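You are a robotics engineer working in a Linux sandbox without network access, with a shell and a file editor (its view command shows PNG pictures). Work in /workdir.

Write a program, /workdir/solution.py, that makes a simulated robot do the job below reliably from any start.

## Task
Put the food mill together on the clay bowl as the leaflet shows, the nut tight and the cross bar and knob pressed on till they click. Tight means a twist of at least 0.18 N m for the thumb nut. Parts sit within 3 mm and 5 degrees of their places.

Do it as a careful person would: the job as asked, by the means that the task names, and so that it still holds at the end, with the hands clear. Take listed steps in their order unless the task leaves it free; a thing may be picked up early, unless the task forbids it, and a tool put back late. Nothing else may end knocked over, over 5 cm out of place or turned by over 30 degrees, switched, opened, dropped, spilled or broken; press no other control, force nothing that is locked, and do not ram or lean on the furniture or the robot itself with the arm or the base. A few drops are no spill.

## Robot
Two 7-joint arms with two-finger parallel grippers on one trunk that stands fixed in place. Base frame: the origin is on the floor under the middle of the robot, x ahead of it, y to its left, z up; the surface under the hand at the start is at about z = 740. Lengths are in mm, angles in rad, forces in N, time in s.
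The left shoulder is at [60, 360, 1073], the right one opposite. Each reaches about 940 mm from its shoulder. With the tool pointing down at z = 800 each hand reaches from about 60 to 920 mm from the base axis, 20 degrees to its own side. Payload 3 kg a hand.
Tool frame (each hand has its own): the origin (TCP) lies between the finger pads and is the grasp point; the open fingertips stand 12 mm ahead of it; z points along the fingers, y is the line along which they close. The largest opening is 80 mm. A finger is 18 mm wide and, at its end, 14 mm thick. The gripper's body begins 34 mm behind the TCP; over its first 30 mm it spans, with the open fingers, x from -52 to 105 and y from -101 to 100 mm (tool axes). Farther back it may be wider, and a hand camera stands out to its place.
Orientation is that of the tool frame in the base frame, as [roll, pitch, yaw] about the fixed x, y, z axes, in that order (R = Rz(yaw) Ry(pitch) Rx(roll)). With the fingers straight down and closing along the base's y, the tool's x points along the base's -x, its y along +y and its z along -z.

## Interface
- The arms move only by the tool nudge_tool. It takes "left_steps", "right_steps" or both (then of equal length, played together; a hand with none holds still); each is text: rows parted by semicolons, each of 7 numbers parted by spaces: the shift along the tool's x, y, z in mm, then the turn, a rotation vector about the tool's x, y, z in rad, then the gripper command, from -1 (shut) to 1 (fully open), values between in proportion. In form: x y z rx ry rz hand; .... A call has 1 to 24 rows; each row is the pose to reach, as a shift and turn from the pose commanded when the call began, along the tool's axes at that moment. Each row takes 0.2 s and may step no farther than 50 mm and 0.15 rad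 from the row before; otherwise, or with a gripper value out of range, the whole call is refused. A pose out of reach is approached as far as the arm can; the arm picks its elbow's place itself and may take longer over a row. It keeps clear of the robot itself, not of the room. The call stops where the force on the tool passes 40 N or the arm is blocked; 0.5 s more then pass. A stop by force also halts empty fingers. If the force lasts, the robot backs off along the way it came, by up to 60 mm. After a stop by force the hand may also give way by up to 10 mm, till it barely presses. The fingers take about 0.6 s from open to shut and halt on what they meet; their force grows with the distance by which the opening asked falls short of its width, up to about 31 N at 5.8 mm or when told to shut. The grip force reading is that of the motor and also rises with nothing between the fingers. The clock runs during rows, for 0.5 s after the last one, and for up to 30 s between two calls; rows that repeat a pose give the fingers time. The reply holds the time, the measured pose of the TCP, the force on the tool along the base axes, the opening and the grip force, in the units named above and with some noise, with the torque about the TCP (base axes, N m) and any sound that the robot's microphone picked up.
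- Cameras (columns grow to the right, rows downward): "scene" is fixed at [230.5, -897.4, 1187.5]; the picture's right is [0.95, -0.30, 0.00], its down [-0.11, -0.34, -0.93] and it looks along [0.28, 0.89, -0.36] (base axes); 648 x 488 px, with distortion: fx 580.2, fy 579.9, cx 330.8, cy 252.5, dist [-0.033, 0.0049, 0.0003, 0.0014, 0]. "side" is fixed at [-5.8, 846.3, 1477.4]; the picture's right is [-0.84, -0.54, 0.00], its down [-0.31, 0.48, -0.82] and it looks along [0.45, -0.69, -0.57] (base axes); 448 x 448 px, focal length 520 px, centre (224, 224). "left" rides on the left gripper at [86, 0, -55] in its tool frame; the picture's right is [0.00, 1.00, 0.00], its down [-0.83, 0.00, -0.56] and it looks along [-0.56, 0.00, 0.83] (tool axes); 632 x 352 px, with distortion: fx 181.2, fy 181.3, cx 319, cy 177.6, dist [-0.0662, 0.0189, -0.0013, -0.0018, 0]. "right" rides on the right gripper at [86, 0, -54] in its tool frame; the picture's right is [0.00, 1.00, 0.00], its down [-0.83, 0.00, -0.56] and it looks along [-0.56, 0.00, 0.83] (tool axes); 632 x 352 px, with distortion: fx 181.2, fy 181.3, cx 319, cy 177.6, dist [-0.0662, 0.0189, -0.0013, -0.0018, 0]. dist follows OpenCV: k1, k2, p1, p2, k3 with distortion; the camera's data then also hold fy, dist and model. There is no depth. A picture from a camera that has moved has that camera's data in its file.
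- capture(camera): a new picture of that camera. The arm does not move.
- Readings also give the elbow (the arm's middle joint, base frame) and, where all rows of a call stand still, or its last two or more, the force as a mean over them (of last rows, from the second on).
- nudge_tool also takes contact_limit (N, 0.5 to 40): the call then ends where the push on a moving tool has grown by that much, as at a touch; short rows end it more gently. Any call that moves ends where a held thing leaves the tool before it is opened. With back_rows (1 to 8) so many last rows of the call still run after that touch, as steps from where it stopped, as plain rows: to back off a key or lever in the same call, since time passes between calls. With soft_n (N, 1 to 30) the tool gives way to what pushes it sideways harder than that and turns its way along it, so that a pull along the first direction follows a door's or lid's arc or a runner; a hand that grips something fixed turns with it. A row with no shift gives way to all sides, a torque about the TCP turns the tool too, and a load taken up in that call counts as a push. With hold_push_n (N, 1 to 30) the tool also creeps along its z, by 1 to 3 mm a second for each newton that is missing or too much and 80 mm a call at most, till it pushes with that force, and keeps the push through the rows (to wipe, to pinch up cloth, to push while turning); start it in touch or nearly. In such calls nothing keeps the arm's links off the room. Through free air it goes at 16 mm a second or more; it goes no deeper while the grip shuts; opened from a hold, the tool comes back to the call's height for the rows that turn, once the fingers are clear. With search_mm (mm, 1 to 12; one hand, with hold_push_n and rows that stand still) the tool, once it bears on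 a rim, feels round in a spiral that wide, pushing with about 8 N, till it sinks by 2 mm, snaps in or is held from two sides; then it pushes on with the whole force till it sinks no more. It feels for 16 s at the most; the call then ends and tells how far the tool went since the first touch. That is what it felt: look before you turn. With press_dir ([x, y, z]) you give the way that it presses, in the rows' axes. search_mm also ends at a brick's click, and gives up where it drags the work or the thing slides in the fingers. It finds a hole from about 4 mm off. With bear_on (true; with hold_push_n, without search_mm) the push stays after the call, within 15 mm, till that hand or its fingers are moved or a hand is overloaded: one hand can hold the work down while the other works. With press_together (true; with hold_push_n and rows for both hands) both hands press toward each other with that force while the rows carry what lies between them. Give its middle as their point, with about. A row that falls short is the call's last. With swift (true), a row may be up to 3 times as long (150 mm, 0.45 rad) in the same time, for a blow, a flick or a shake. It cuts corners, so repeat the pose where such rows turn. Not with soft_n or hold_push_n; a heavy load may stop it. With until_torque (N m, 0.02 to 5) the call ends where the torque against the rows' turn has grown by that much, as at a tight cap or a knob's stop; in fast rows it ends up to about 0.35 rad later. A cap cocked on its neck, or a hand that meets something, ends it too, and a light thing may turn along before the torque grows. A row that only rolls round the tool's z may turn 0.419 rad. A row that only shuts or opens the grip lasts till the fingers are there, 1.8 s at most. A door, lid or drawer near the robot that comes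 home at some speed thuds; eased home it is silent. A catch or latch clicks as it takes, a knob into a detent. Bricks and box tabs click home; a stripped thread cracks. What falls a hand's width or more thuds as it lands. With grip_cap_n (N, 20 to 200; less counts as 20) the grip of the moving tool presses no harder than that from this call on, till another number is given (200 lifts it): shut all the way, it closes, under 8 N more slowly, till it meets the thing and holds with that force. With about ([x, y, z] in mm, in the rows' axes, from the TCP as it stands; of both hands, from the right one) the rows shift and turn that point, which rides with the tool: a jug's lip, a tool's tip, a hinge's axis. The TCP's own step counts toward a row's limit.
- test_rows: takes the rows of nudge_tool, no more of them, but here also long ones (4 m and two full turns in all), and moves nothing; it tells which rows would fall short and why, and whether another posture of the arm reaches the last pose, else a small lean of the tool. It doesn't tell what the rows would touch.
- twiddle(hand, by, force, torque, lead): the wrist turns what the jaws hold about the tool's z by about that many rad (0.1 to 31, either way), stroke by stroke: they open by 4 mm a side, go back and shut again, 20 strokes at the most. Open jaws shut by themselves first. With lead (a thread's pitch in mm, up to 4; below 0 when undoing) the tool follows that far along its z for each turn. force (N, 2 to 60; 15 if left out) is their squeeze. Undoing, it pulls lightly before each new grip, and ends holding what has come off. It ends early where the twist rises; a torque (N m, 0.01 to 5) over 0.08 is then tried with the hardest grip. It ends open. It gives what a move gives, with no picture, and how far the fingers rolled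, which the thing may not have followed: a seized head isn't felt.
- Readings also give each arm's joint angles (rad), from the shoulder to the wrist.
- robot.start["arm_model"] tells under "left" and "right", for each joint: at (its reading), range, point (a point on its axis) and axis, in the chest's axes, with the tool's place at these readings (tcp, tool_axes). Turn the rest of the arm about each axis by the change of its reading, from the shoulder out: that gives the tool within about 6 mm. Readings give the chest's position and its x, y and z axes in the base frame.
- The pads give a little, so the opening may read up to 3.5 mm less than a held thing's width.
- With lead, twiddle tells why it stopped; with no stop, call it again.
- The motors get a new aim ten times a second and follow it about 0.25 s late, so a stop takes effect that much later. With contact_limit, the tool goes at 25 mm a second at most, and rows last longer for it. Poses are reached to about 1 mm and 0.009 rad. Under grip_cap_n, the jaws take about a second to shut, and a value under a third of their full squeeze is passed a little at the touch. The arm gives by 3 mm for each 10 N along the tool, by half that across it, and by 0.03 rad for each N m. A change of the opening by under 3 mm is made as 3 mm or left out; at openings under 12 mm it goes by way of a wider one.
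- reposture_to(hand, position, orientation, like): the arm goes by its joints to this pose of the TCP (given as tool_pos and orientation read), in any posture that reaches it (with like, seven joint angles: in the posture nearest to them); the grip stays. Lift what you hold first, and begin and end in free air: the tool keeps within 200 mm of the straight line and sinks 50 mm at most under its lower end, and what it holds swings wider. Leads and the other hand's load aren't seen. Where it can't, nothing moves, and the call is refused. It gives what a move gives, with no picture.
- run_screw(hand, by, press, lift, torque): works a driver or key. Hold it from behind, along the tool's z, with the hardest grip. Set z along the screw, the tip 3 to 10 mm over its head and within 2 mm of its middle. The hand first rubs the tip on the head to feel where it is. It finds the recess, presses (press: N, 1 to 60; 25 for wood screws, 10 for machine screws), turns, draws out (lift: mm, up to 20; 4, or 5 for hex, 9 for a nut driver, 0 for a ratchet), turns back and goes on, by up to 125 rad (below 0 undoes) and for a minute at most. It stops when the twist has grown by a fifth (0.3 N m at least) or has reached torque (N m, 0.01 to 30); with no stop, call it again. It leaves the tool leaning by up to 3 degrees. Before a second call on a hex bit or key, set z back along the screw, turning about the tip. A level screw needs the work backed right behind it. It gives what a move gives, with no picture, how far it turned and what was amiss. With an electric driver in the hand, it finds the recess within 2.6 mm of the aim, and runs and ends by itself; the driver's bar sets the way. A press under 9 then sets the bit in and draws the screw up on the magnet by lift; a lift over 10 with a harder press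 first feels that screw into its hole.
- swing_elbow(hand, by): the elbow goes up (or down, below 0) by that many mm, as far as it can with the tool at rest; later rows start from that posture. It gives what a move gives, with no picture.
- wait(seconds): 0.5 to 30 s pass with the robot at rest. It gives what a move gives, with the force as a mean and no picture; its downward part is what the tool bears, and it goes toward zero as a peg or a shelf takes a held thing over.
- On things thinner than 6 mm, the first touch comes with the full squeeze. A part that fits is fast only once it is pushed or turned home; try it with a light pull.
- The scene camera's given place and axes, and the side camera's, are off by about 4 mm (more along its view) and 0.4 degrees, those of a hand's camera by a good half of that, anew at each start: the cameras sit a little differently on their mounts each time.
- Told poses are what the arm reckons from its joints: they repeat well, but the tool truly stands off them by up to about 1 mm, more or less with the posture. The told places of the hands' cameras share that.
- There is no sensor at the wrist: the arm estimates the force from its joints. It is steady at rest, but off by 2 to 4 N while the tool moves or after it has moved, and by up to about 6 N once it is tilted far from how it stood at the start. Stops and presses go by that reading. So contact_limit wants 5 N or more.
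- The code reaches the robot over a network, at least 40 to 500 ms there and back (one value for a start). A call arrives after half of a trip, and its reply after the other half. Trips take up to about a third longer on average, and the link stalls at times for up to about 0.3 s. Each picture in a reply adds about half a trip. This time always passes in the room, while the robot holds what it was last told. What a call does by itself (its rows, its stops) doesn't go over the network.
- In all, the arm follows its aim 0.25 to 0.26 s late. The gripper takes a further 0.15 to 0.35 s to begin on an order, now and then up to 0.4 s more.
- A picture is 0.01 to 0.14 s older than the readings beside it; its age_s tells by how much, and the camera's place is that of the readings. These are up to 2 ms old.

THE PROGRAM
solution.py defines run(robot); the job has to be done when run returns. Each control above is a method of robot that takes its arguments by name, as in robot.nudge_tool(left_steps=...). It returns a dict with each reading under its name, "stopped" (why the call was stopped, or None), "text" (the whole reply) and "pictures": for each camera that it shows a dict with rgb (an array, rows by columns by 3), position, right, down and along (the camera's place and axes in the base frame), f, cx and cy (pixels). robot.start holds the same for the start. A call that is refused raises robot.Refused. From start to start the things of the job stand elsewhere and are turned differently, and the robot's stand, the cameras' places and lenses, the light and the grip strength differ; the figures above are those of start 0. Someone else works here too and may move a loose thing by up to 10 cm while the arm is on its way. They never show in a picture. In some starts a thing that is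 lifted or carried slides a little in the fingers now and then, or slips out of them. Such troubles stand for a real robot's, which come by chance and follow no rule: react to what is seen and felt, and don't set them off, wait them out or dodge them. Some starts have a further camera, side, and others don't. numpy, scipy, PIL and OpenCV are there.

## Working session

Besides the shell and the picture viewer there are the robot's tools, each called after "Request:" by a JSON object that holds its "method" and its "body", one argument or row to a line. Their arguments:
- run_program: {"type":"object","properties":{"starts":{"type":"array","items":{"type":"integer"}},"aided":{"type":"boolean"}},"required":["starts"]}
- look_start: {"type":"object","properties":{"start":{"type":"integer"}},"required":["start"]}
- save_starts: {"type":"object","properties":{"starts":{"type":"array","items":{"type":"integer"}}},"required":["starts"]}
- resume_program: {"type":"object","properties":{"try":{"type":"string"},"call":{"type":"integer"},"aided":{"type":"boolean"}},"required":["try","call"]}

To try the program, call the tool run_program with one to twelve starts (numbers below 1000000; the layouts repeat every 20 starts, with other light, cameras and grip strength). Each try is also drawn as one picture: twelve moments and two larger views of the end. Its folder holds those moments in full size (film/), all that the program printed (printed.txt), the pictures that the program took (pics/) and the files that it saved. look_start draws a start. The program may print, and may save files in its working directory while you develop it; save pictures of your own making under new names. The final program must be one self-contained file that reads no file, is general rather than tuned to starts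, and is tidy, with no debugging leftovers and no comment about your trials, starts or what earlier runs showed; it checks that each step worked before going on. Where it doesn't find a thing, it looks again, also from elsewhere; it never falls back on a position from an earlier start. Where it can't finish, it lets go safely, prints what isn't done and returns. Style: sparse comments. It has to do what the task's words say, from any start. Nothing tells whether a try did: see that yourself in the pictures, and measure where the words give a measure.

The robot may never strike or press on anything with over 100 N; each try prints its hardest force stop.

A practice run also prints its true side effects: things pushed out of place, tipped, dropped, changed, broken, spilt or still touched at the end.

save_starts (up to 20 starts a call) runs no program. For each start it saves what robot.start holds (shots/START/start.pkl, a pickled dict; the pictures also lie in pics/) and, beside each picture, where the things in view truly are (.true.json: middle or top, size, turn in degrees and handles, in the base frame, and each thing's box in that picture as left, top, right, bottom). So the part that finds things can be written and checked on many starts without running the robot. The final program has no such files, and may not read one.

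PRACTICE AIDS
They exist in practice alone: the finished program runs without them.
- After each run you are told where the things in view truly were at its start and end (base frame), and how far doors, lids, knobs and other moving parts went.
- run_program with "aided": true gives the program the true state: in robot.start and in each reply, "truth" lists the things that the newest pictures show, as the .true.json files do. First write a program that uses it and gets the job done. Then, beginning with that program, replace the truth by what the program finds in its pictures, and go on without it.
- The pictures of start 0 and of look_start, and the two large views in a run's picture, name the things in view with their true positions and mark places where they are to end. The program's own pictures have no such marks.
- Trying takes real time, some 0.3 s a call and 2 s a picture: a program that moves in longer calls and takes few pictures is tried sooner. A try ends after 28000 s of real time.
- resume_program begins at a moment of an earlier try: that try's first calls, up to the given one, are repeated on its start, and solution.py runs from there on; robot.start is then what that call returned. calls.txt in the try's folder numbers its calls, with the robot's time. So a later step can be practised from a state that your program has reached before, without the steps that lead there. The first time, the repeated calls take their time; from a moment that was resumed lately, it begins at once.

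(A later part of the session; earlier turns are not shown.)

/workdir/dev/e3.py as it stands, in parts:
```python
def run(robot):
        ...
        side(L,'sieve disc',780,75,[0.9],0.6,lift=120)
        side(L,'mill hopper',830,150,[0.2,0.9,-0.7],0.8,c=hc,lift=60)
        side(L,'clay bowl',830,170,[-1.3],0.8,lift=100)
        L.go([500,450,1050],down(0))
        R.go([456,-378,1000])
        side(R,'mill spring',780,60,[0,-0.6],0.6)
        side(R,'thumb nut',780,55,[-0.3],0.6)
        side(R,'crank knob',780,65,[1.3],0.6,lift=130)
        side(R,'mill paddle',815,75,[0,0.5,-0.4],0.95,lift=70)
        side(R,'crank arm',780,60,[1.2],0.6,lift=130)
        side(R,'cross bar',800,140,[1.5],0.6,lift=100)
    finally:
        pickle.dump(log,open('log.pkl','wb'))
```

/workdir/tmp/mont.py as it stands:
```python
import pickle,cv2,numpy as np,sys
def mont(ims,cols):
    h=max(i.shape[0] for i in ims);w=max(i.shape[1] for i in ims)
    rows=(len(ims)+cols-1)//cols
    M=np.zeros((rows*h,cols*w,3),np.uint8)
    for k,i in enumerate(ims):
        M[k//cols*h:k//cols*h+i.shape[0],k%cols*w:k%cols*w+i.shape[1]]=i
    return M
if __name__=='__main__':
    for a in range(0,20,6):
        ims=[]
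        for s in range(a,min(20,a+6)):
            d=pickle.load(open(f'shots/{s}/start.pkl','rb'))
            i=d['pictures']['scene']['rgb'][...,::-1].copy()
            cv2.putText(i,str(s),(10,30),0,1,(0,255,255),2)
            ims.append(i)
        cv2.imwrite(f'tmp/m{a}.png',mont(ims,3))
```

View /workdir/tmp/a.png

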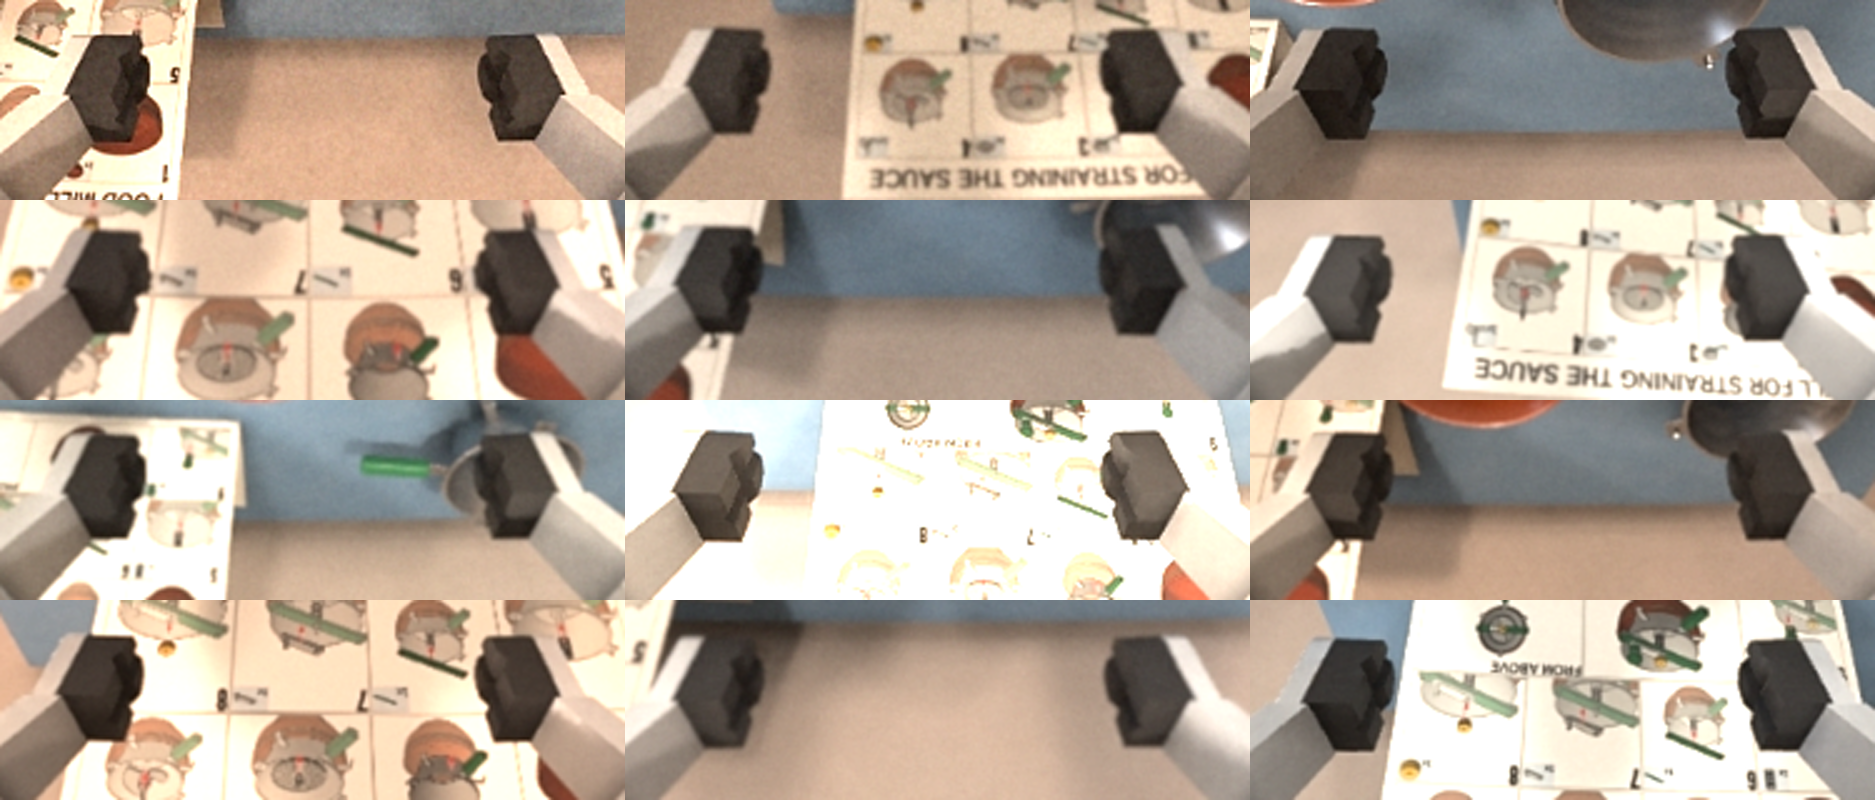

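```bash
cd /workdir
cat > tmp/a.py <<'E'
import sys; sys.path.insert(0,'tmp')
from show import *
from scipy.spatial.transform import Rotation as Rot
np.set_printoptions(precision=2,suppress=True)
L=pickle.load(open('runs/005_start11/log.pkl','rb'))+pickle.load(open('runs/006_start11/log.pkl','rb'))
for e in L[::4]:
    p=e['pic'];R=e['R']
    t=R.T@(p['position']-e['p'])
    C=R.T@np.array([p['right'],p['down'],p['along']]).T
    print(e['cam'],t,Rot.from_matrix(C).as_euler('xyz',degrees=True),e['q'])
E
python3 tmp/a.py
```

```text
left [ 84.46   0.49 -54.1 ] [-34.19   0.03  90.03] [-0.08  0.34  0.1   2.08 -0.05  0.72 -1.55]
left [ 86.44  -0.48 -53.9 ] [-34.17  -0.05  89.96] [ 0.34  0.38 -0.42  2.08  0.23  0.73  1.37]
left [ 86.53   0.25 -53.93] [-34.24  -0.02  89.96] [ 1.16  1.4  -1.48  2.11  1.46  1.4   1.26]
left [ 84.58  -0.26 -54.  ] [-34.22   0.01  89.94] [ 1.14  1.27 -1.36  1.81  1.32  1.3  -1.61]
left [ 85.28  -0.86 -53.93] [-34.23  -0.05  89.96] [ 1.77  1.2  -1.51  2.69  1.46  1.22 -1.09]
left [ 86.02  -0.98 -54.  ] [-34.22  -0.05  90.01] [ 1.96  1.24 -1.52  2.36  1.36  1.3   0.24]
right [ 84.79   0.27 -54.46] [-34.28   0.07  90.  ] [-0.06  0.24 -0.09  2.7   0.08  0.21  1.37]
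right [ 85.91   0.79 -54.53] [-34.18   0.01  89.94] [-0.82  0.08  0.45  3.02 -0.74  0.06 -2.73]
right [ 84.84   0.47 -54.57] [-34.17  -0.02  89.96] [ 0.48  0.4  -0.21  2.17  0.15  0.58  1.75]
right [ 86.02  -0.59 -54.24] [-34.23  -0.08  90.01] [ 0.26  0.62  0.25  1.77 -0.22  0.77 -0.18]
right [ 86.02   0.54 -54.53] [-34.18   0.04  89.92] [-0.2   0.53  0.7   2.1  -0.55  0.69 -2.23]
right [ 85.3   -0.69 -54.6 ] [-34.24   0.02  90.  ] [ 0.35  0.6   0.09  1.79 -0.07  0.75  0.48]
right [ 84.96  -0.31 -54.57] [-34.21   0.06  90.05] [ 0.52  0.23 -0.15  2.44  0.07  0.47  1.11]
right [ 86.57  -0.56 -54.55] [-34.24  -0.04  90.  ] [ 0.53  0.27  0.35  2.63 -0.36  0.27 -0.39]
right [ 84.96   0.44 -54.56] [-34.28  -0.01  89.97] [ 1.29  0.13 -0.42  2.9   0.41  0.13  2.07]
left [ 86.    -1.05 -54.26] [-34.2   -0.02  90.  ] [-2.36 -0.41  2.4   2.64  0.01 -0.57  0.38]
right [ 85.08  -0.65 -54.32] [-34.2    0.03  89.94] [-1.75 -0.93  2.05  2.58  2.47  0.66 -1.72]
right [ 85.58  -0.72 -54.3 ] [-34.26  -0.09  89.96] [-1.46 -0.8   2.03  2.09  2.71  0.1  -1.85]
right [ 86.19  -0.55 -54.84] [-34.23   0.01  89.97] [-0.42  0.33  0.76  2.61  1.39  0.34 -2.56]
```

```bash
cd /workdir && cat > tmp/a.py <<'E'
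import sys; sys.path.insert(0,'tmp')
from show import *
from scipy.spatial.transform import Rotation as Rot
np.set_printoptions(precision=2,suppress=True)
L=pickle.load(open('runs/005_start11/log.pkl','rb'))+pickle.load(open('runs/006_start11/log.pkl','rb'))
for cam in ('left','right'):
    E=[e for e in L if e['cam']==cam]
    A=np.vstack([np.c_[e['R'],np.eye(3)] for e in E]); b=np.hstack([e['pic']['position']-e['p'] for e in E])
    x=np.linalg.lstsq(A,b,rcond=None)[0]; r=(b-A@x).reshape(-1,3)
    print(cam,x,r.std(0),np.abs(r).max(0))
    Cs=Rot.from_matrix([e['R'].T@np.array([e['pic']['right'],e['pic']['down'],e['pic']['along']]).T for e in E])
    print(Cs.mean().as_euler('xyz',degrees=True), (Cs*Cs.mean().inv()).as_rotvec().std(0)*1000)
    print(r[::3].T)
E
python3 tmp/a.py
```

```text
left [ 85.63  -0.02 -54.68   0.4   -0.97  -0.61] [0.16 0.15 0.15] [0.35 0.38 0.4 ]
[-34.22   0.    89.99] [0.68 0.72 0.64]
[[ 0.07 -0.32  0.07  0.35 -0.04  0.13  0.15 -0.14 -0.02 -0.15 -0.12]
 [-0.21 -0.23 -0.03 -0.07 -0.04  0.08 -0.12 -0.11  0.27 -0.02 -0.15]
 [ 0.03 -0.07 -0.24  0.13 -0.07  0.03 -0.1  -0.33  0.04  0.04 -0.27]]
right [ 85.68  -0.01 -54.48   0.34  -0.77  -0.01] [0.13 0.12 0.13] [0.3  0.31 0.28]
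[-34.22  -0.01  89.98] [0.78 0.8  0.63]
[[-0.08  0.05  0.14 -0.1  -0.17 -0.04 -0.01 -0.15 -0.05  0.13  0.13  0.24
  -0.17  0.13]
 [-0.13 -0.04  0.15 -0.04  0.13  0.14 -0.09 -0.14  0.05 -0.04 -0.06  0.14
  -0.13 -0.31]
 [-0.02 -0.05 -0.18 -0.02 -0.23  0.05 -0.18 -0.25  0.1  -0.13  0.05  0.22
   0.02  0.12]]
```

```bash
cd /workdir && mkdir -p src && cat > src/a_geom.py <<'E'
"""Assembles the food mill on the clay bowl. Lengths in mm, angles in rad, forces in N."""
import itertools
import math

import cv2
import numpy as np
from scipy import ndimage
from scipy.spatial.transform import Rotation

UP = np.array([0.0, 0.0, 1.0])
TABLE = 740.0


# ---------------------------------------------------------------- geometry

def vec(*values):
    return np.array(values, float)


def unit(v):
    return v / np.maximum(np.linalg.norm(v, axis=-1, keepdims=True), 1e-9)


def norm(v):
    return float(np.linalg.norm(v))


def wrap(angle, period=2 * math.pi):
    return (angle + period / 2) % period - period / 2


def heading(v):
    return math.atan2(v[1], v[0])


def level(angle):
    return vec(math.cos(angle), math.sin(angle), 0)


def turn(rotvec):
    return cv2.Rodrigues(np.asarray(rotvec, float))[0]


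def rotvec(matrix):
    return Rotation.from_matrix(matrix).as_rotvec()


class Pose:
    def __init__(self, p=(0, 0, 0), R=np.eye(3)):
        self.p, self.R = np.array(p, float), np.array(R, float)

    def __matmul__(self, other):
        return Pose(self(other.p), self.R @ other.R)

    def __call__(self, points):
        return np.asarray(points, float) @ self.R.T + self.p

    @property
    def inv(self):
        return Pose(-self.R.T @ self.p, self.R.T)

    @property
    def yaw(self):
        return math.atan2(self.R[1, 0] - self.R[0, 1], self.R[0, 0] + self.R[1, 1])

    @property
    def tilt(self):
        return math.acos(np.clip(self.R[2, 2], -1, 1))

    def moved(self, shift=(0, 0, 0), spin=(0, 0, 0)):
        return Pose(self.p + shift, turn(spin) @ self.R)

    def raised(self, dz):
        return self.moved(dz * UP)

    def at_height(self, z):
        return self.raised(z - self.p[2])

    def apart(self, other):
        return norm(self.p - other.p), norm(rotvec(self.R @ other.R.T))


def upright(p, yaw=0.0):
    return Pose(p, turn(yaw * UP))


def hand_pose(p, yaw, pitch=0.0, roll=0.0):
    """Fingers down, the camera looking along yaw; pitch swings the fingers on that way, roll to its left."""
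    return Pose(p, turn(yaw * UP) @ turn([0, -pitch, 0]) @ turn([roll, 0, 0]) @ np.diag([-1.0, 1, -1]))
E
cat > dev/vis0.py <<'E'
import sys,pickle
exec(open('/workdir/src/a_geom.py').read())
np.set_printoptions(precision=2,suppress=True,linewidth=200)
MOUNT=Pose([85.65,0,-54.55],Rotation.from_euler('xyz',[-34.22,0,90],degrees=True).as_matrix())
class Cam:
    def __init__(s): s.fix=Pose(); s.bias=np.zeros(3)
class View:
    def __init__(s,pic,cam):
        s.cam=cam; s.rgb=pic['rgb']; s.pic=pic
        s.told=Pose(pic['position']-cam.bias,Rotation.from_matrix(np.array([pic['right'],pic['down'],pic['along']]).T).as_matrix())
        s.K=vec(pic['f'],pic.get('fy',pic['f']),pic['cx'],pic['cy']); s.dist=pic.get('dist',np.zeros(5))
        im=cv2.GaussianBlur(s.rgb.astype(np.float32),(0,0),0.7)
        s.gx=cv2.Scharr(im,-1,1,0)/32; s.gy=cv2.Scharr(im,-1,0,1)/32
    @property
    def pose(s): return s.told@s.cam.fix
    def px(s,Q):
        z=np.maximum(Q[...,2],1); x=Q[...,0]/z;y=Q[...,1]/z
        k1,k2,p1,p2,_=s.dist; r2=x*x+y*y; f=1+k1*r2+k2*r2*r2
        return np.stack([s.K[2]+s.K[0]*(x*f+2*p1*x*y+p2*(r2+2*x*x)),s.K[3]+s.K[1]*(y*f+p1*(r2+2*y*y)+2*p2*x*y)],-1)
    def project(s,P): return s.px(s.pose.inv(P))
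    def search(s,uv,n,reach):
        d=np.arange(-reach-.5,reach+.51,.5)
        g=(uv[:,None]+d[None,:,None]*n[:,None]).astype(np.float32)
        gx=cv2.remap(s.gx,g,None,cv2.INTER_CUBIC);gy=cv2.remap(s.gy,g,None,cv2.INTER_CUBIC)
        a=np.linalg.norm(gx*n[:,0,None,None]+gy*n[:,1,None,None],axis=2); b=np.linalg.norm(gx*n[:,1,None,None]-gy*n[:,0,None,None],axis=2)
        pk=(a[:,1:-1]>=a[:,:-2])&(a[:,1:-1]>a[:,2:])
        sc=np.where(pk,np.sqrt(np.maximum(a-1.5*b,0))[:,1:-1]*np.exp(-(d[1:-1]/reach)**2),0)
        k=sc.argmax(1)+1; i=np.arange(len(k))
        off=d[k]+.25*(a[i,k-1]-a[i,k+1])/np.minimum(a[i,k-1]-2*a[i,k]+a[i,k+1],-1e-6)
        st=np.where(sc.max(1)>0,a[i,k]-1.5*b[i,k],0)
        return off,np.clip((st-1.5)/6,0,1)
def ring(r,z,at=(0,0),n=None,a0=0,a1=2*np.pi):
    n=n or int(np.clip(r*3,16,120)); a=a0+(a1-a0)*(np.arange(n)+.5)/n
    return np.c_[at[0]+r*np.cos(a),at[1]+r*np.sin(a),np.full(n,z)],np.c_[-np.sin(a),np.cos(a),np.zeros(n)]
def rect_top(v,z,c,half,s,pose=Pose()):
    a,b=np.meshgrid(np.arange(-half[0],half[0],1/s),np.arange(half[1],-half[1],-1/s))
    P=pose(np.stack([a+c[0],b+c[1],np.full(a.shape,z)],-1))
    uv=v.project(P).astype(np.float32)
    return cv2.remap(np.ascontiguousarray(v.rgb[...,::-1]),uv,None,cv2.INTER_CUBIC)
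E
cat > tmp/cal.py <<'E'
exec(open('dev/vis0.py').read())
from scipy.optimize import least_squares
L=pickle.load(open('runs/005_start11/log.pkl','rb')); L2=pickle.load(open('runs/006_start11/log.pkl','rb'))
cams={'left':Cam(),'right':Cam()}
for c in cams.values(): c.bias=vec(.37,-.87,-.1)
V=[(e['tag'],e['cam'],View(e['pic'],cams[e['cam']])) for e in L+L2]
# circles: name: [cx,cy,[(r,z)...]], views
objs={'hop':[646.1,376.4,[[88,810],[83.5,810],[48,744]],[v for t,c,v in V[:14]]],
 'sieve':[402,306,[[54,743]],[v for t,c,v in V[:len(L)] if t=='sieve disc']+[V[0][2],V[5][2]]],
 'nut':[363,-416,[[13,755],[3.1,755]],[v for t,c,v in V if t=='thumb nut']],
 'bowl':[509,87,[[95,819]],[v for t,c,v in V[:len(L)] if t=='clay bowl']],
}
def pack():
    x=[]
    for c in cams.values(): x+=list(c.fix.p)+list(rotvec(c.fix.R)*100)
    for o in objs.values(): x+=o[:2]+[a for rz in o[2] for a in rz]
    return np.array(x,float)
def unpack(x):
    i=0
    for c in cams.values(): c.fix=Pose(x[i:i+3],turn(x[i+3:i+6]/100)); i+=6
    for o in objs.values():
        o[0],o[1]=x[i:i+2]; i+=2
        for rz in o[2]: rz[:]=x[i:i+2]; i+=2
for reach in (4,3,2,1.5,1.5,1.5):
    obs=[]
    for n_,o in objs.items():
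        for k,(r,z) in enumerate(o[2]):
            for v in o[3]:
                P,T=ring(r,z,o[:2],60); uv=v.project(P); t=unit(v.project(P+T*.1)-uv); n=np.c_[t[:,1],-t[:,0]]
                ok=(uv[:,0]>6)&(uv[:,0]<625)&(uv[:,1]>6)&(uv[:,1]<222)
                off,w=v.search(uv,n,reach); obs.append((o,k,v,uv+off[:,None]*n,n,w*ok))
    def res(x):
        unpack(x)
        return np.hstack([((v.project(ring(*o[2][k],o[:2],60)[0])-m)*n).sum(1)*w for o,k,v,m,n,w in obs]+[x[:3]/2,x[3:6]/.4,x[6:9]/2,x[9:12]/.4])
    r=least_squares(res,pack(),loss='cauchy',f_scale=reach/4,max_nfev=8); unpack(r.x)
    print(reach,np.median(np.abs(r.fun[r.fun!=0])))
for n,c in cams.items(): print(n,c.fix.p,rotvec(c.fix.R)*1000)
for n,o in objs.items(): print(n,np.array(o[:2]),np.array(o[2]).tolist())
pickle.dump({n:(c.fix.p,c.fix.R) for n,c in cams.items()},open('tmp/fix11.pkl','wb'))
E
time python3 tmp/cal.py
```

```text
4 0.5446443096630451
3 0.25346937241538003
2 0.1678136220012888
1.5 0.15043825265051977
1.5 0.14750388828509253
1.5 0.14534324388673006
left [0.51 0.12 5.53] [-1.47  0.49  4.12]
right [-0.76 -2.84  1.96] [-0.47  6.56 -6.93]
hop [647.65 377.72] [[86.78368478449194, 806.3745753302891], [82.57658493205878, 806.4461608945077], [47.95839412290761, 740.0758039797704]]
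sieve [402.5  306.05] [[54.08239085687821, 739.4558979253972]]
nut [ 363.71 -415.29] [[12.535737955916307, 753.4284891464106], [3.1977419268117986, 753.5899054292848]]
bowl [509.74  86.35] [[95.61334498873849, 816.0132891578035]]
real	0m6.585s
user	0m9.462s
sys	0m0.492s
```

```bash
cd /workdir && python3 - <<'E'
s=open('tmp/cal.py').read()
s=s.replace("[v for t,c,v in V[:14]]]","[v for t,c,v in V[:14]]+[v for t,c,v in V[len(L):] if t=='mill hopper']]")
s=s.replace("[[88,810],[83.5,810],[48,744]]","[[86.8,810],[82.6,810],[48,743]]")
s=s.replace("[v for t,c,v in V[:len(L)] if t=='sieve disc']","[v for t,c,v in V if t=='sieve disc']")
s=s.replace("+[x[:3]/2,","+[[(objs['nut'][2][0][1]-755)*10,(objs['sieve'][2][0][1]-743)*3],x[:3]/2,")
s=s.replace("[[54,743]]","[[54,743]]").replace("(uv[:,1]<222)","(uv[:,1]<222)&((r>50)|(v.told.R[2,2]<-.7))")
open('tmp/cal.py','w').write(s)
E
python3 tmp/cal.py
cat > tmp/a.py <<'E'
exec(open('dev/vis0.py').read())
sys.path.insert(0,'tmp'); from mont import mont
L=pickle.load(open('runs/005_start11/log.pkl','rb')); L2=pickle.load(open('runs/006_start11/log.pkl','rb'))
F=pickle.load(open('tmp/fix11.pkl','rb'))
cams={'left':Cam(),'right':Cam()}
for n,c in cams.items(): c.bias=vec(.37,-.87,-.1); c.fix=Pose(*F[n])
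V=[(e['tag'],e['cam'],View(e['pic'],cams[e['cam']])) for e in L+L2]
def grid(im,c,half,s,st=10):
    im=np.clip(im*1.3,0,255).astype(np.uint8)
    for a in range(int(np.ceil((c[0]-half[0])/st))*st,int(c[0]+half[0]),st):
        x=int((a-c[0]+half[0])*s); cv2.line(im,(x,0),(x,8),(0,255,255)); 
        if a%(2*st)==0: cv2.putText(im,str(a),(x-8,20),0,.35,(0,255,255))
    for a in range(int(np.ceil((c[1]-half[1])/st))*st,int(c[1]+half[1]),st):
        y=int((c[1]+half[1]-a)*s); cv2.line(im,(0,y),(8,y),(0,255,255))
        if a%(2*st)==0: cv2.putText(im,str(a),(10,y+3),0,.35,(0,255,255))
    return im
def ortho(vs,z,c,half,s,pose):
    return grid(np.median([rect_top(v,z,c,half,s,pose) for v in vs],0),c,half,s)
if __name__=='__main__':
    H=upright([647.6,377.7,740],np.radians(144))
    hv=[v for t,c,v in V[:7]]
    M=np.zeros((1100,1900,3),np.uint8)
    def put(im,y,x): M[y:y+im.shape[0],x:x+im.shape[1]]=im
    put(ortho(hv,70,(0,-40),(120,165),3,H),0,0)
    put(ortho(hv[2:6],70,(95,0),(25,25),7,H),0,730)
    put(ortho(hv[2:6],70,(-95,0),(25,25),7,H),0,1090)
    put(ortho(hv[2:6],81,(95,0),(25,25),7,H),0,1450)
    B=upright([437.5,-151.5,755],np.radians(-87))
    bv=[v for t,c,v in V[:len(L)] if t=='cross bar']
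    put(ortho(bv,8,(0,0),(115,20),5,B),360,730)
    C=upright([272.5,-85.5,740],np.radians(-87))
    cv=[v for t,c,v in V[:len(L)] if t=='crank arm']
    put(ortho(cv,8,(0,0),(52,16),7,C),570,730)
    put(ortho(cv,26,(35,0),(16,16),7,C),570,1470)
    P=upright([578.5,-95.5,740],np.radians(-96))
    pv=[v for t,c,v in V[:len(L)] if t=='mill paddle'][5:]
    put(ortho(pv,81,(0,0),(12,12),12,P),800,730)
    put(ortho(pv,26,(0,0),(18,18),8,P),800,1030)
    put(ortho(pv,10,(0,0),(58,58),2.5,P),800,1330)
    cv2.imwrite('tmp/a.png',M)
E
cp tmp/a.py tmp/ortho.py; python3 tmp/a.py
```

```text
4 0.7322359908246143
3 0.4087069733321933
2 0.27621352037360103
1.5 0.24507100203856017
1.5 0.20419135931909208
1.5 0.16794149210827802
left [0.53 1.66 3.04] [-2.23  0.42  4.12]
right [ -0.46 -12.57   5.29] [-2.4   0.05 -0.78]
hop [647.65 377.72] [[86.82722273957614, 809.2443329050612], [82.54456172341013, 809.4881187033977], [47.927124825947466, 743.1287485542734]]
sieve [402.49 306.09] [[54.0565425462709, 742.586038871654]]
nut [ 356.28 -417.55] [[15.410078675282408, 723.9044512425747], [3.966560966003207, 724.0524403030737]]
bowl [508.76  86.65] [[91.66129632691103, 822.483691069499]]
```

View /workdir/tmp/a.png

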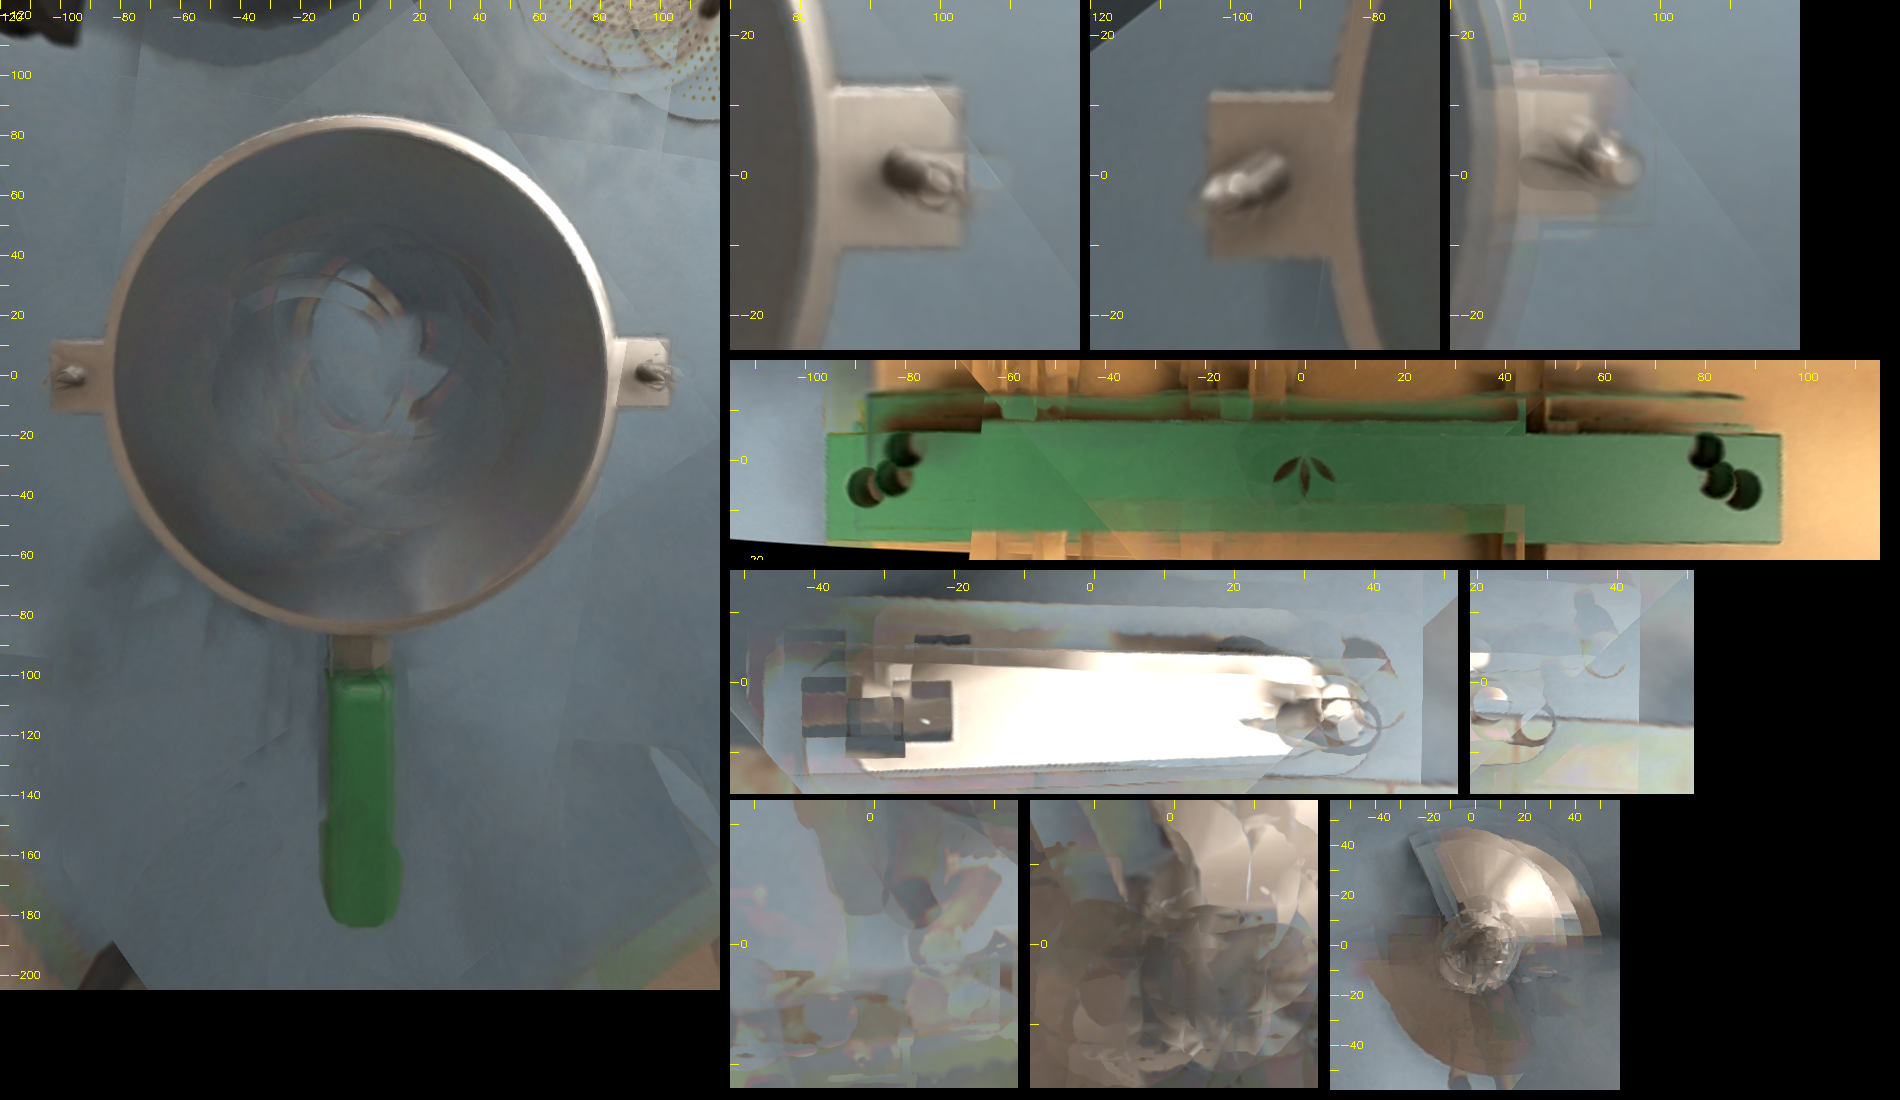

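```bash
cd /workdir && cat > src/b_shape.py <<'E'


# ---------------------------------------------------------------- edge models

class Shape:
    """The edges of a part in its own frame: z up its axis, the origin in its underside."""

    def __init__(self):
        self.points, self.tangents, self.facing = np.zeros((3, 0, 3))
        self.bands = np.zeros((0, 5))
        self.discs = np.zeros((0, 4))
        self.plates = []
        self.wells = []

    def curve(self, points, tangents, facing=None):
        facing = np.zeros_like(points) if facing is None else facing
        self.points = np.vstack([self.points, points])
        self.tangents = np.vstack([self.tangents, unit(tangents)])
        self.facing = np.vstack([self.facing, facing])
        return self

    def line(self, a, b, facing=(0, 0, 0), step=1.5):
        a, b = vec(*a), vec(*b)
        n = max(1, round((norm(b - a) - 1) / step))
        share = (np.arange(n)[:, None] + 1) / (n + 1)
        return self.curve(a + share * (b - a), np.tile(b - a, (n, 1)), np.tile(facing, (n, 1)))

    def ring(self, r, z, at=(0, 0), outward=0.0, span=(0, 2 * math.pi), rise=0.0):
        n = max(4, int(np.clip(4 * round(r), 20, 140) * (span[1] - span[0]) / 2 / math.pi))
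        share = (np.arange(n) + 0.5) / n
        a = span[0] + share * (span[1] - span[0])
        radial = np.c_[np.cos(a), np.sin(a), np.zeros(n)]
        along = np.cross(UP, radial) * r * (span[1] - span[0]) + rise * UP
        return self.curve(vec(*at, z) + r * radial + np.outer(share * rise, UP), along, outward * radial)

    def lathe(self, profile, at=(0, 0), solid=True, step=1.5):
        for (r0, z0), (r1, z1) in zip(profile, profile[1:]):
            if z1 > z0:
                n = max(1, round((z1 - z0) / step))
                share = (np.arange(n) + 0.5) / n
                rows = np.c_[np.tile(at, (n, 1)), r0 + share * (r1 - r0), z0 + share * (z1 - z0)]
                self.bands = np.vstack([self.bands, np.c_[rows, np.full(n, (r1 - r0) / (z1 - z0))]])
                if solid:
                    self.discs = np.vstack([self.discs, rows, [*at, r1, z1]])
        return self

    def outline(self, corners, z, step=1.5):
        for a, b in zip(corners, corners[1:] + corners[:1]):
            self.line((*a, z), (*b, z), step=step)
        return self

    def plate(self, corners, z0, z1, step=1.5):
        """A convex plate; its corners run anticlockwise."""
        self.outline(corners, z1, step)
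        for a, b in zip(corners, corners[1:] + corners[:1]):
            self.line((*a, z0), (*b, z0), unit(vec(b[1] - a[1], a[0] - b[0], 0)), step)
        self.plates.append((np.array(corners, float), z1))
        return self

    def hides(self, points, eye):
        rays = eye - points
        rise = np.where(np.abs(rays[:, 2]) < 1e-3, 1e-3, rays[:, 2])

        def crossing(z):
            share = (z - points[:, 2, None]) / rise[:, None]
            between = (share * np.abs(rise[:, None]) > 0.4) & (share < 1)
            return points[:, None, :2] + share[..., None] * rays[:, None, :2], between

        xy, between = crossing(self.discs[:, 3])
        hidden = (between & (((xy - self.discs[:, :2]) ** 2).sum(2) < (self.discs[:, 2] - 0.25) ** 2)).any(1)
        for corners, z in self.plates:
            xy, between = crossing(z)
            side, off = unit(np.roll(corners, -1, 0) - corners), xy - corners
            hidden |= between[:, 0] & (side[:, 0] * off[..., 1] - side[:, 1] * off[..., 0] > -0.3).all(1)
        for r_in, r_out, z in self.wells:
            xy, between = crossing(z)
            inside = np.hypot(points[:, 0], points[:, 1]) < r_in
            reach = np.linalg.norm(xy[:, 0], axis=1)
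            hidden |= between[:, 0] & np.where(inside, reach > r_in - 1, reach < r_out + 1)
        return hidden

    def edges(self, eye):
        """Points and tangents of all edges as seen from the eye, and which of them show."""
        at, r, z, slope = self.bands[:, :2], *self.bands[:, 2:].T
        to_eye = eye[:2] - at
        cosine = (r + slope * (eye[2] - z)) / np.maximum(np.linalg.norm(to_eye, axis=1), 1e-6)
        points, tangents = [self.points], [self.tangents]
        shown = [((eye - self.points) * self.facing).sum(1) >= 0]
        for side in (-1, 1):
            a = np.arctan2(to_eye[:, 1], to_eye[:, 0]) + side * np.arccos(np.clip(cosine, -1, 1))
            points.append(np.c_[at[:, 0] + r * np.cos(a), at[:, 1] + r * np.sin(a), z])
            tangents.append(unit(np.cross(np.c_[np.cos(a), np.sin(a), -slope], eye - points[-1])))
            shown.append(np.abs(cosine) < 0.98)
        points = np.vstack(points)
        return points, np.vstack(tangents), np.hstack(shown) & ~self.hides(points, eye)


def box(x0, x1, y0, y1):
    return [(x0, y0), (x1, y0), (x1, y1), (x0, y1)]
E
cat > dev/dims.py <<'E'
import sys,pickle
exec(open('/workdir/src/a_geom.py').read()); exec(open('/workdir/src/b_shape.py').read())
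src=open('/workdir/dev/vis0.py').read(); exec(src[src.index('np.set_print'):src.index('def ring')]); exec(src[src.index('def rect_top'):])
from scipy.optimize import least_squares
def hopper(ro=86.8,ri=82.6,zr=69.5,rl=48,zl=3,ex=103,ey=11.4,px=95,pr=3.5,pz=81,hw=12,h0=-99,h1=-190,hz=66):
    s=Shape().ring(ro,zr,span=(.16,np.pi-.16)).ring(ro,zr,span=(np.pi+.16,2*np.pi-.16)).ring(ri,zr).ring(rl,zl)
    for k in (-1,1):
        s.line((k*87,ey,zr),(k*ex,ey,zr)).line((k*87,-ey,zr),(k*ex,-ey,zr)).line((k*ex,-ey,zr),(k*ex,ey,zr))
        s.lathe([(pr,70),(pr,79)],(k*px,0))
        s.line((k*hw,-108,hz),(k*hw,-180,hz),step=3)
    s.wells.append((82.6,86.8,69.5)); return s
def sieve(r=54,z=2.5,pr=6,pz=19,tr=4,tz=21): return Shape().ring(r,z).lathe([(pr,3),(pr,18)]).ring(pr,pz).ring(tr,tz)
def nut(r=12.7,h=3.15): return Shape().ring(r,15).ring(h,15).lathe([(r,0),(r,15)]).ring(r,0)
def bar(L=104,w=12,hx=95,hr=3.9,cr=6.6): return Shape().plate(box(-L,L,-w,w),0,8,3).ring(hr,8,(hx,0)).ring(hr,8,(-hx,0)).ring(cr,8)
def crank(t=8,sq=4.6,px=70,pr=4,w0=10.6,w1=8,e0=-11,e1=79,pz=24,tr=2.5):
    s=Shape().outline(box(-sq,sq,-sq,sq),t).lathe([(pr,8),(pr,24)],(px,0)).ring(pr,pz,(px,0)).ring(tr,26,(px,0))
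    for k in (-1,1): s.line((-5,k*w0,t),(73,k*w1,t)).line((-5,k*w0,0),(73,k*w1,0),(0,k,0))
    return s.line((e0,-5,t),(e0,5,t)).line((e1,-3,t),(e1,3,t))
def paddle(hr=13,hz=26,sr=6,sz=74,sq=4.2,qz=81,tr=3,br=50,a0=0.,a1=1.9,z0=3,z1=20,tz=92,tt=2.3):
    s=Shape().lathe([(hr,12),(hr,26)]).ring(hr,hz).lathe([(sr,26),(sr,74)]).ring(sr,sz).outline(box(-sq,sq,-sq,sq),qz).lathe([(tr,81),(tr,91)]).ring(tt,tz)
    for k in (0,np.pi):
        s.ring(br,z0,span=(k+a0,k+a1),rise=z1-z0)
        for a,z in ((a0,z0),(a1,z1)): s.line(level(a+k)*15+z*UP,level(a+k)*49+z*UP)
    return s
def knob(r0=12,r1=16,za=18.5,zb=24.5,zc=32,r2=14.8,r3=12.3): return Shape().lathe([(r0,0),(r0,za),(r1,zb),(r1,zc),(r2,36),(r3,38)],step=2).ring(r0,0).ring(r1,zb).ring(r1,zc).ring(r2,36).ring(r3,38)
class Obj:
    def __init__(s,f,pose,views,free,dims):
        import inspect
        s.f=f;s.pose=pose;s.views=views;s.free=free;s.dims=dims
        s.d={k:p.default for k,p in inspect.signature(f).parameters.items()}
def solve(objs,cams,reaches,prior=(2,.004),log=True):
    for reach in reaches:
        n0=6*len(cams); N=n0+sum(len(o.free)+len(o.dims) for o in objs.values()); H=np.zeros((N,N)); g=np.zeros(N); i0=n0; allr=[]
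        for o in objs.values():
            sh=o.f(**o.d); alts=[o.f(**{**o.d,k:o.d[k]+1e-4}) for k in o.dims]; rs=[]
            for v in o.views:
                eye=o.pose.inv(v.pose.p); P,T,ok=sh.edges(eye)
                W=o.pose(P); uv=v.project(W); t=unit(v.project(o.pose(P+T*.1))-uv); n=np.c_[t[:,1],-t[:,0]]
                h,w_=v.rgb.shape[:2]
                ok&=(uv[:,0]>6)&(uv[:,0]<w_-6)&(uv[:,1]>6)&((uv[:,1]<222)|((uv[:,1]<300)&(abs(uv[:,0]-319)<55)))
                if ok.sum()<5: continue
                off,w=v.search(uv[ok],n[ok],reach); w=w/(1+(off/(reach/4))**2)
                d=lambda u,e:((u-uv)*n).sum(1)[ok]/e
                J=np.zeros((ok.sum(),N)); ci=list(cams.values()).index(v.cam); Q=v.pose.inv(W)
                for k in range(3):
                    e=np.eye(3)[k]
                    J[:,6*ci+k]=d(v.px(Q-e*1e-3),1e-3); J[:,6*ci+3+k]=d(v.px(Q-np.cross(e,Q)*1e-5),1e-5)
                for j,k in enumerate(o.free):
                    e=np.eye(3)[k%3]; J[:,i0+j]=d(v.project(W+(e if k<3 else np.cross(e,W-o.pose.p))*1e-5),1e-5)
                for j,a in enumerate(alts):
                    P2=a.edges(eye)[0]
                    if len(P2)==len(P): J[:,i0+len(o.free)+j]=d(v.project(o.pose(P2)),1e-4)
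                H+=J.T@(J*w[:,None]); g+=J.T@(off*w); rs+=list(off[w>.1])
            o.rms=np.median(np.abs(rs)) if rs else 9
            i0+=len(o.free)+len(o.dims)
        H+=np.eye(N)*.3
        for ci,c in enumerate(cams.values()):
            x=np.r_[c.fix.p,rotvec(c.fix.R)]; Wt=np.repeat(1/np.square(prior),3)*3
            H[6*ci:6*ci+6,6*ci:6*ci+6]+=np.diag(Wt); g[6*ci:6*ci+6]-=Wt*x
        x=np.linalg.solve(H,g); i0=n0
        for ci,c in enumerate(cams.values()): c.fix=c.fix@Pose(x[6*ci:6*ci+3],turn(x[6*ci+3:6*ci+6]))
        for o in objs.values():
            e=np.zeros(6); e[o.free]=x[i0:i0+len(o.free)]; o.pose=o.pose.moved(e[:3],e[3:]); i0+=len(o.free)
            for k in o.dims: o.d[k]+=x[i0]; i0+=1
    if log:
        for n,c in cams.items(): print(n,c.fix.p,rotvec(c.fix.R)*1000)
        for n,o in objs.items(): print(n,o.pose.p,round(np.degrees(o.pose.yaw),2),'res %.2f'%o.rms,{k:round(float(o.d[k]),2) for k in o.dims})
def overlay(v,sh,pose,half,s,c=(0,0,0)):
    u,w=v.project(pose(c)); n=int(2*half*s)
    M=np.array([[-1/s,0,u+half],[0,-1/s,w+half]])
    im=cv2.warpAffine(np.ascontiguousarray(v.rgb[...,::-1]),M,(n,n),flags=cv2.INTER_CUBIC|cv2.WARP_INVERSE_MAP)
    im=np.clip(im*1.25,0,255).astype(np.uint8)
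    P,T,ok=sh.edges(pose.inv(v.pose.p))
    for a,b in v.project(pose(P[ok])): cv2.circle(im,(int(round((u+half-a)*s)),int(round((w+half-b)*s))),1,(0,0,255),-1)
    return im
E
cat > tmp/cal.py <<'E'
exec(open('dev/dims.py').read())
sys.path.insert(0,'tmp'); from mont import mont
L=pickle.load(open('runs/005_start11/log.pkl','rb')); L2=pickle.load(open('runs/006_start11/log.pkl','rb'))
cams={'left':Cam(),'right':Cam()}
for c in cams.values(): c.bias=vec(.37,-.87,-.1)
V=[(e['tag'],View(e['pic'],cams[e['cam']])) for e in L+L2]
vs=lambda n:[v for t,v in V if t==n]
r=np.radians
O={'hop':Obj(hopper,upright([647.6,377.7,740],r(144)),vs('mill hopper'),[0,1,5],[]),
 'sieve':Obj(sieve,upright([402.5,306,740]),vs('sieve disc'),[0,1],[]),
 'nut':Obj(nut,upright([363.5,-415.5,740]),vs('thumb nut'),[0,1],[]),
 'bar':Obj(bar,upright([437.5,-151.5,755],r(-87)),vs('cross bar'),[0,1,2,5],[]),
 'knob':Obj(knob,upright([573.5,-191.5,740]),vs('crank knob'),[0,1],[]),
}
solve(O,cams,[6,5,4,3,2,2],log=False)
O['crank']=Obj(crank,upright(vec(272.5,-85.5,740)-34*level(r(-87)),r(-87)),vs('crank arm'),[0,1,5],[])
O['paddle']=Obj(paddle,upright([578.5,-95.5,740],r(-96)),vs('mill paddle'),[0,1,5],[])
solve(O,cams,[4,3,2],log=False)
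for o in O.values(): o.dims=[k for k in o.d if k not in ('h0','h1')]
O['hop'].dims.remove('pz'); O['sieve'].dims.remove('tz')
solve(O,cams,[4,4,3,3,2,2,2,1.5,1.5])
pickle.dump({n:(c.fix.p,c.fix.R) for n,c in cams.items()},open('tmp/fix11.pkl','wb'))
ims=[]
for n,idx,half,c in (('crank',[0,1,2,4,5],110,(34,0,10)),('paddle',[1,5,7,9,13],90,(0,0,45)),('knob',[0,3],55,(0,0,20)),('sieve',[5],45,(0,0,10)),('hop',[16,14],130,(0,-30,50))):
    o=O[n]
    for i in idx: ims.append(overlay(o.views[i],o.f(**o.d),o.pose,half,190/half,c))
cv2.imwrite('tmp/a.png',mont(ims,5))
E
time python3 tmp/cal.py
```

```text
left [0.56 1.65 3.44] [-1.53  0.55  3.47]
right [-0.87 -1.72 -0.63] [-2.3   4.23  2.01]
hop [647.64 377.71 740.  ] 144.46 res 0.24 {'ro': 86.51, 'ri': 82.4, 'zr': 69.38, 'rl': 47.94, 'zl': 2.68, 'ex': 103.25, 'ey': 11.39, 'px': 95.11, 'pr': 3.45, 'hw': 10.09, 'hz': 65.15}
sieve [402.5  306.14 740.  ] 0.0 res 0.14 {'r': 54.02, 'z': 2.39, 'pr': 5.96, 'pz': 18.47, 'tr': 3.86}
nut [ 363.14 -415.16  740.  ] 0.0 res 0.14 {'r': 12.72, 'h': 3.25}
bar [ 436.65 -152.03  755.  ] -87.15 res 0.19 {'L': 103.35, 'w': 11.88, 'hx': 94.86, 'hr': 4.27, 'cr': 6.79}
knob [ 573.27 -191.36  740.  ] 0.0 res 0.28 {'r0': 11.73, 'r1': 15.6, 'za': 18.61, 'zb': 24.26, 'zc': 31.9, 'r2': 14.99, 'r3': 12.49}
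crank [269.61 -51.99 740.  ] -86.64 res 0.24 {'t': 7.48, 'sq': 4.81, 'px': 67.81, 'pr': 3.96, 'w0': 10.62, 'w1': 7.9, 'e0': -10.93, 'e1': 78.13, 'pz': 24.55, 'tr': 2.53}
paddle [577.3  -95.35 740.  ] -96.03 res 0.20 {'hr': 12.72, 'hz': 27.16, 'sr': 5.95, 'sz': 74.18, 'sq': 4.14, 'qz': 81.31, 'tr': 2.94, 'br': 49.86, 'a0': -0.0, 'a1': 2.0, 'z0': 2.13, 'z1': 18.86, 'tz': 92.07, 'tt': 1.92}
real	0m7.341s
user	0m11.945s
sys	0m0.551s
```

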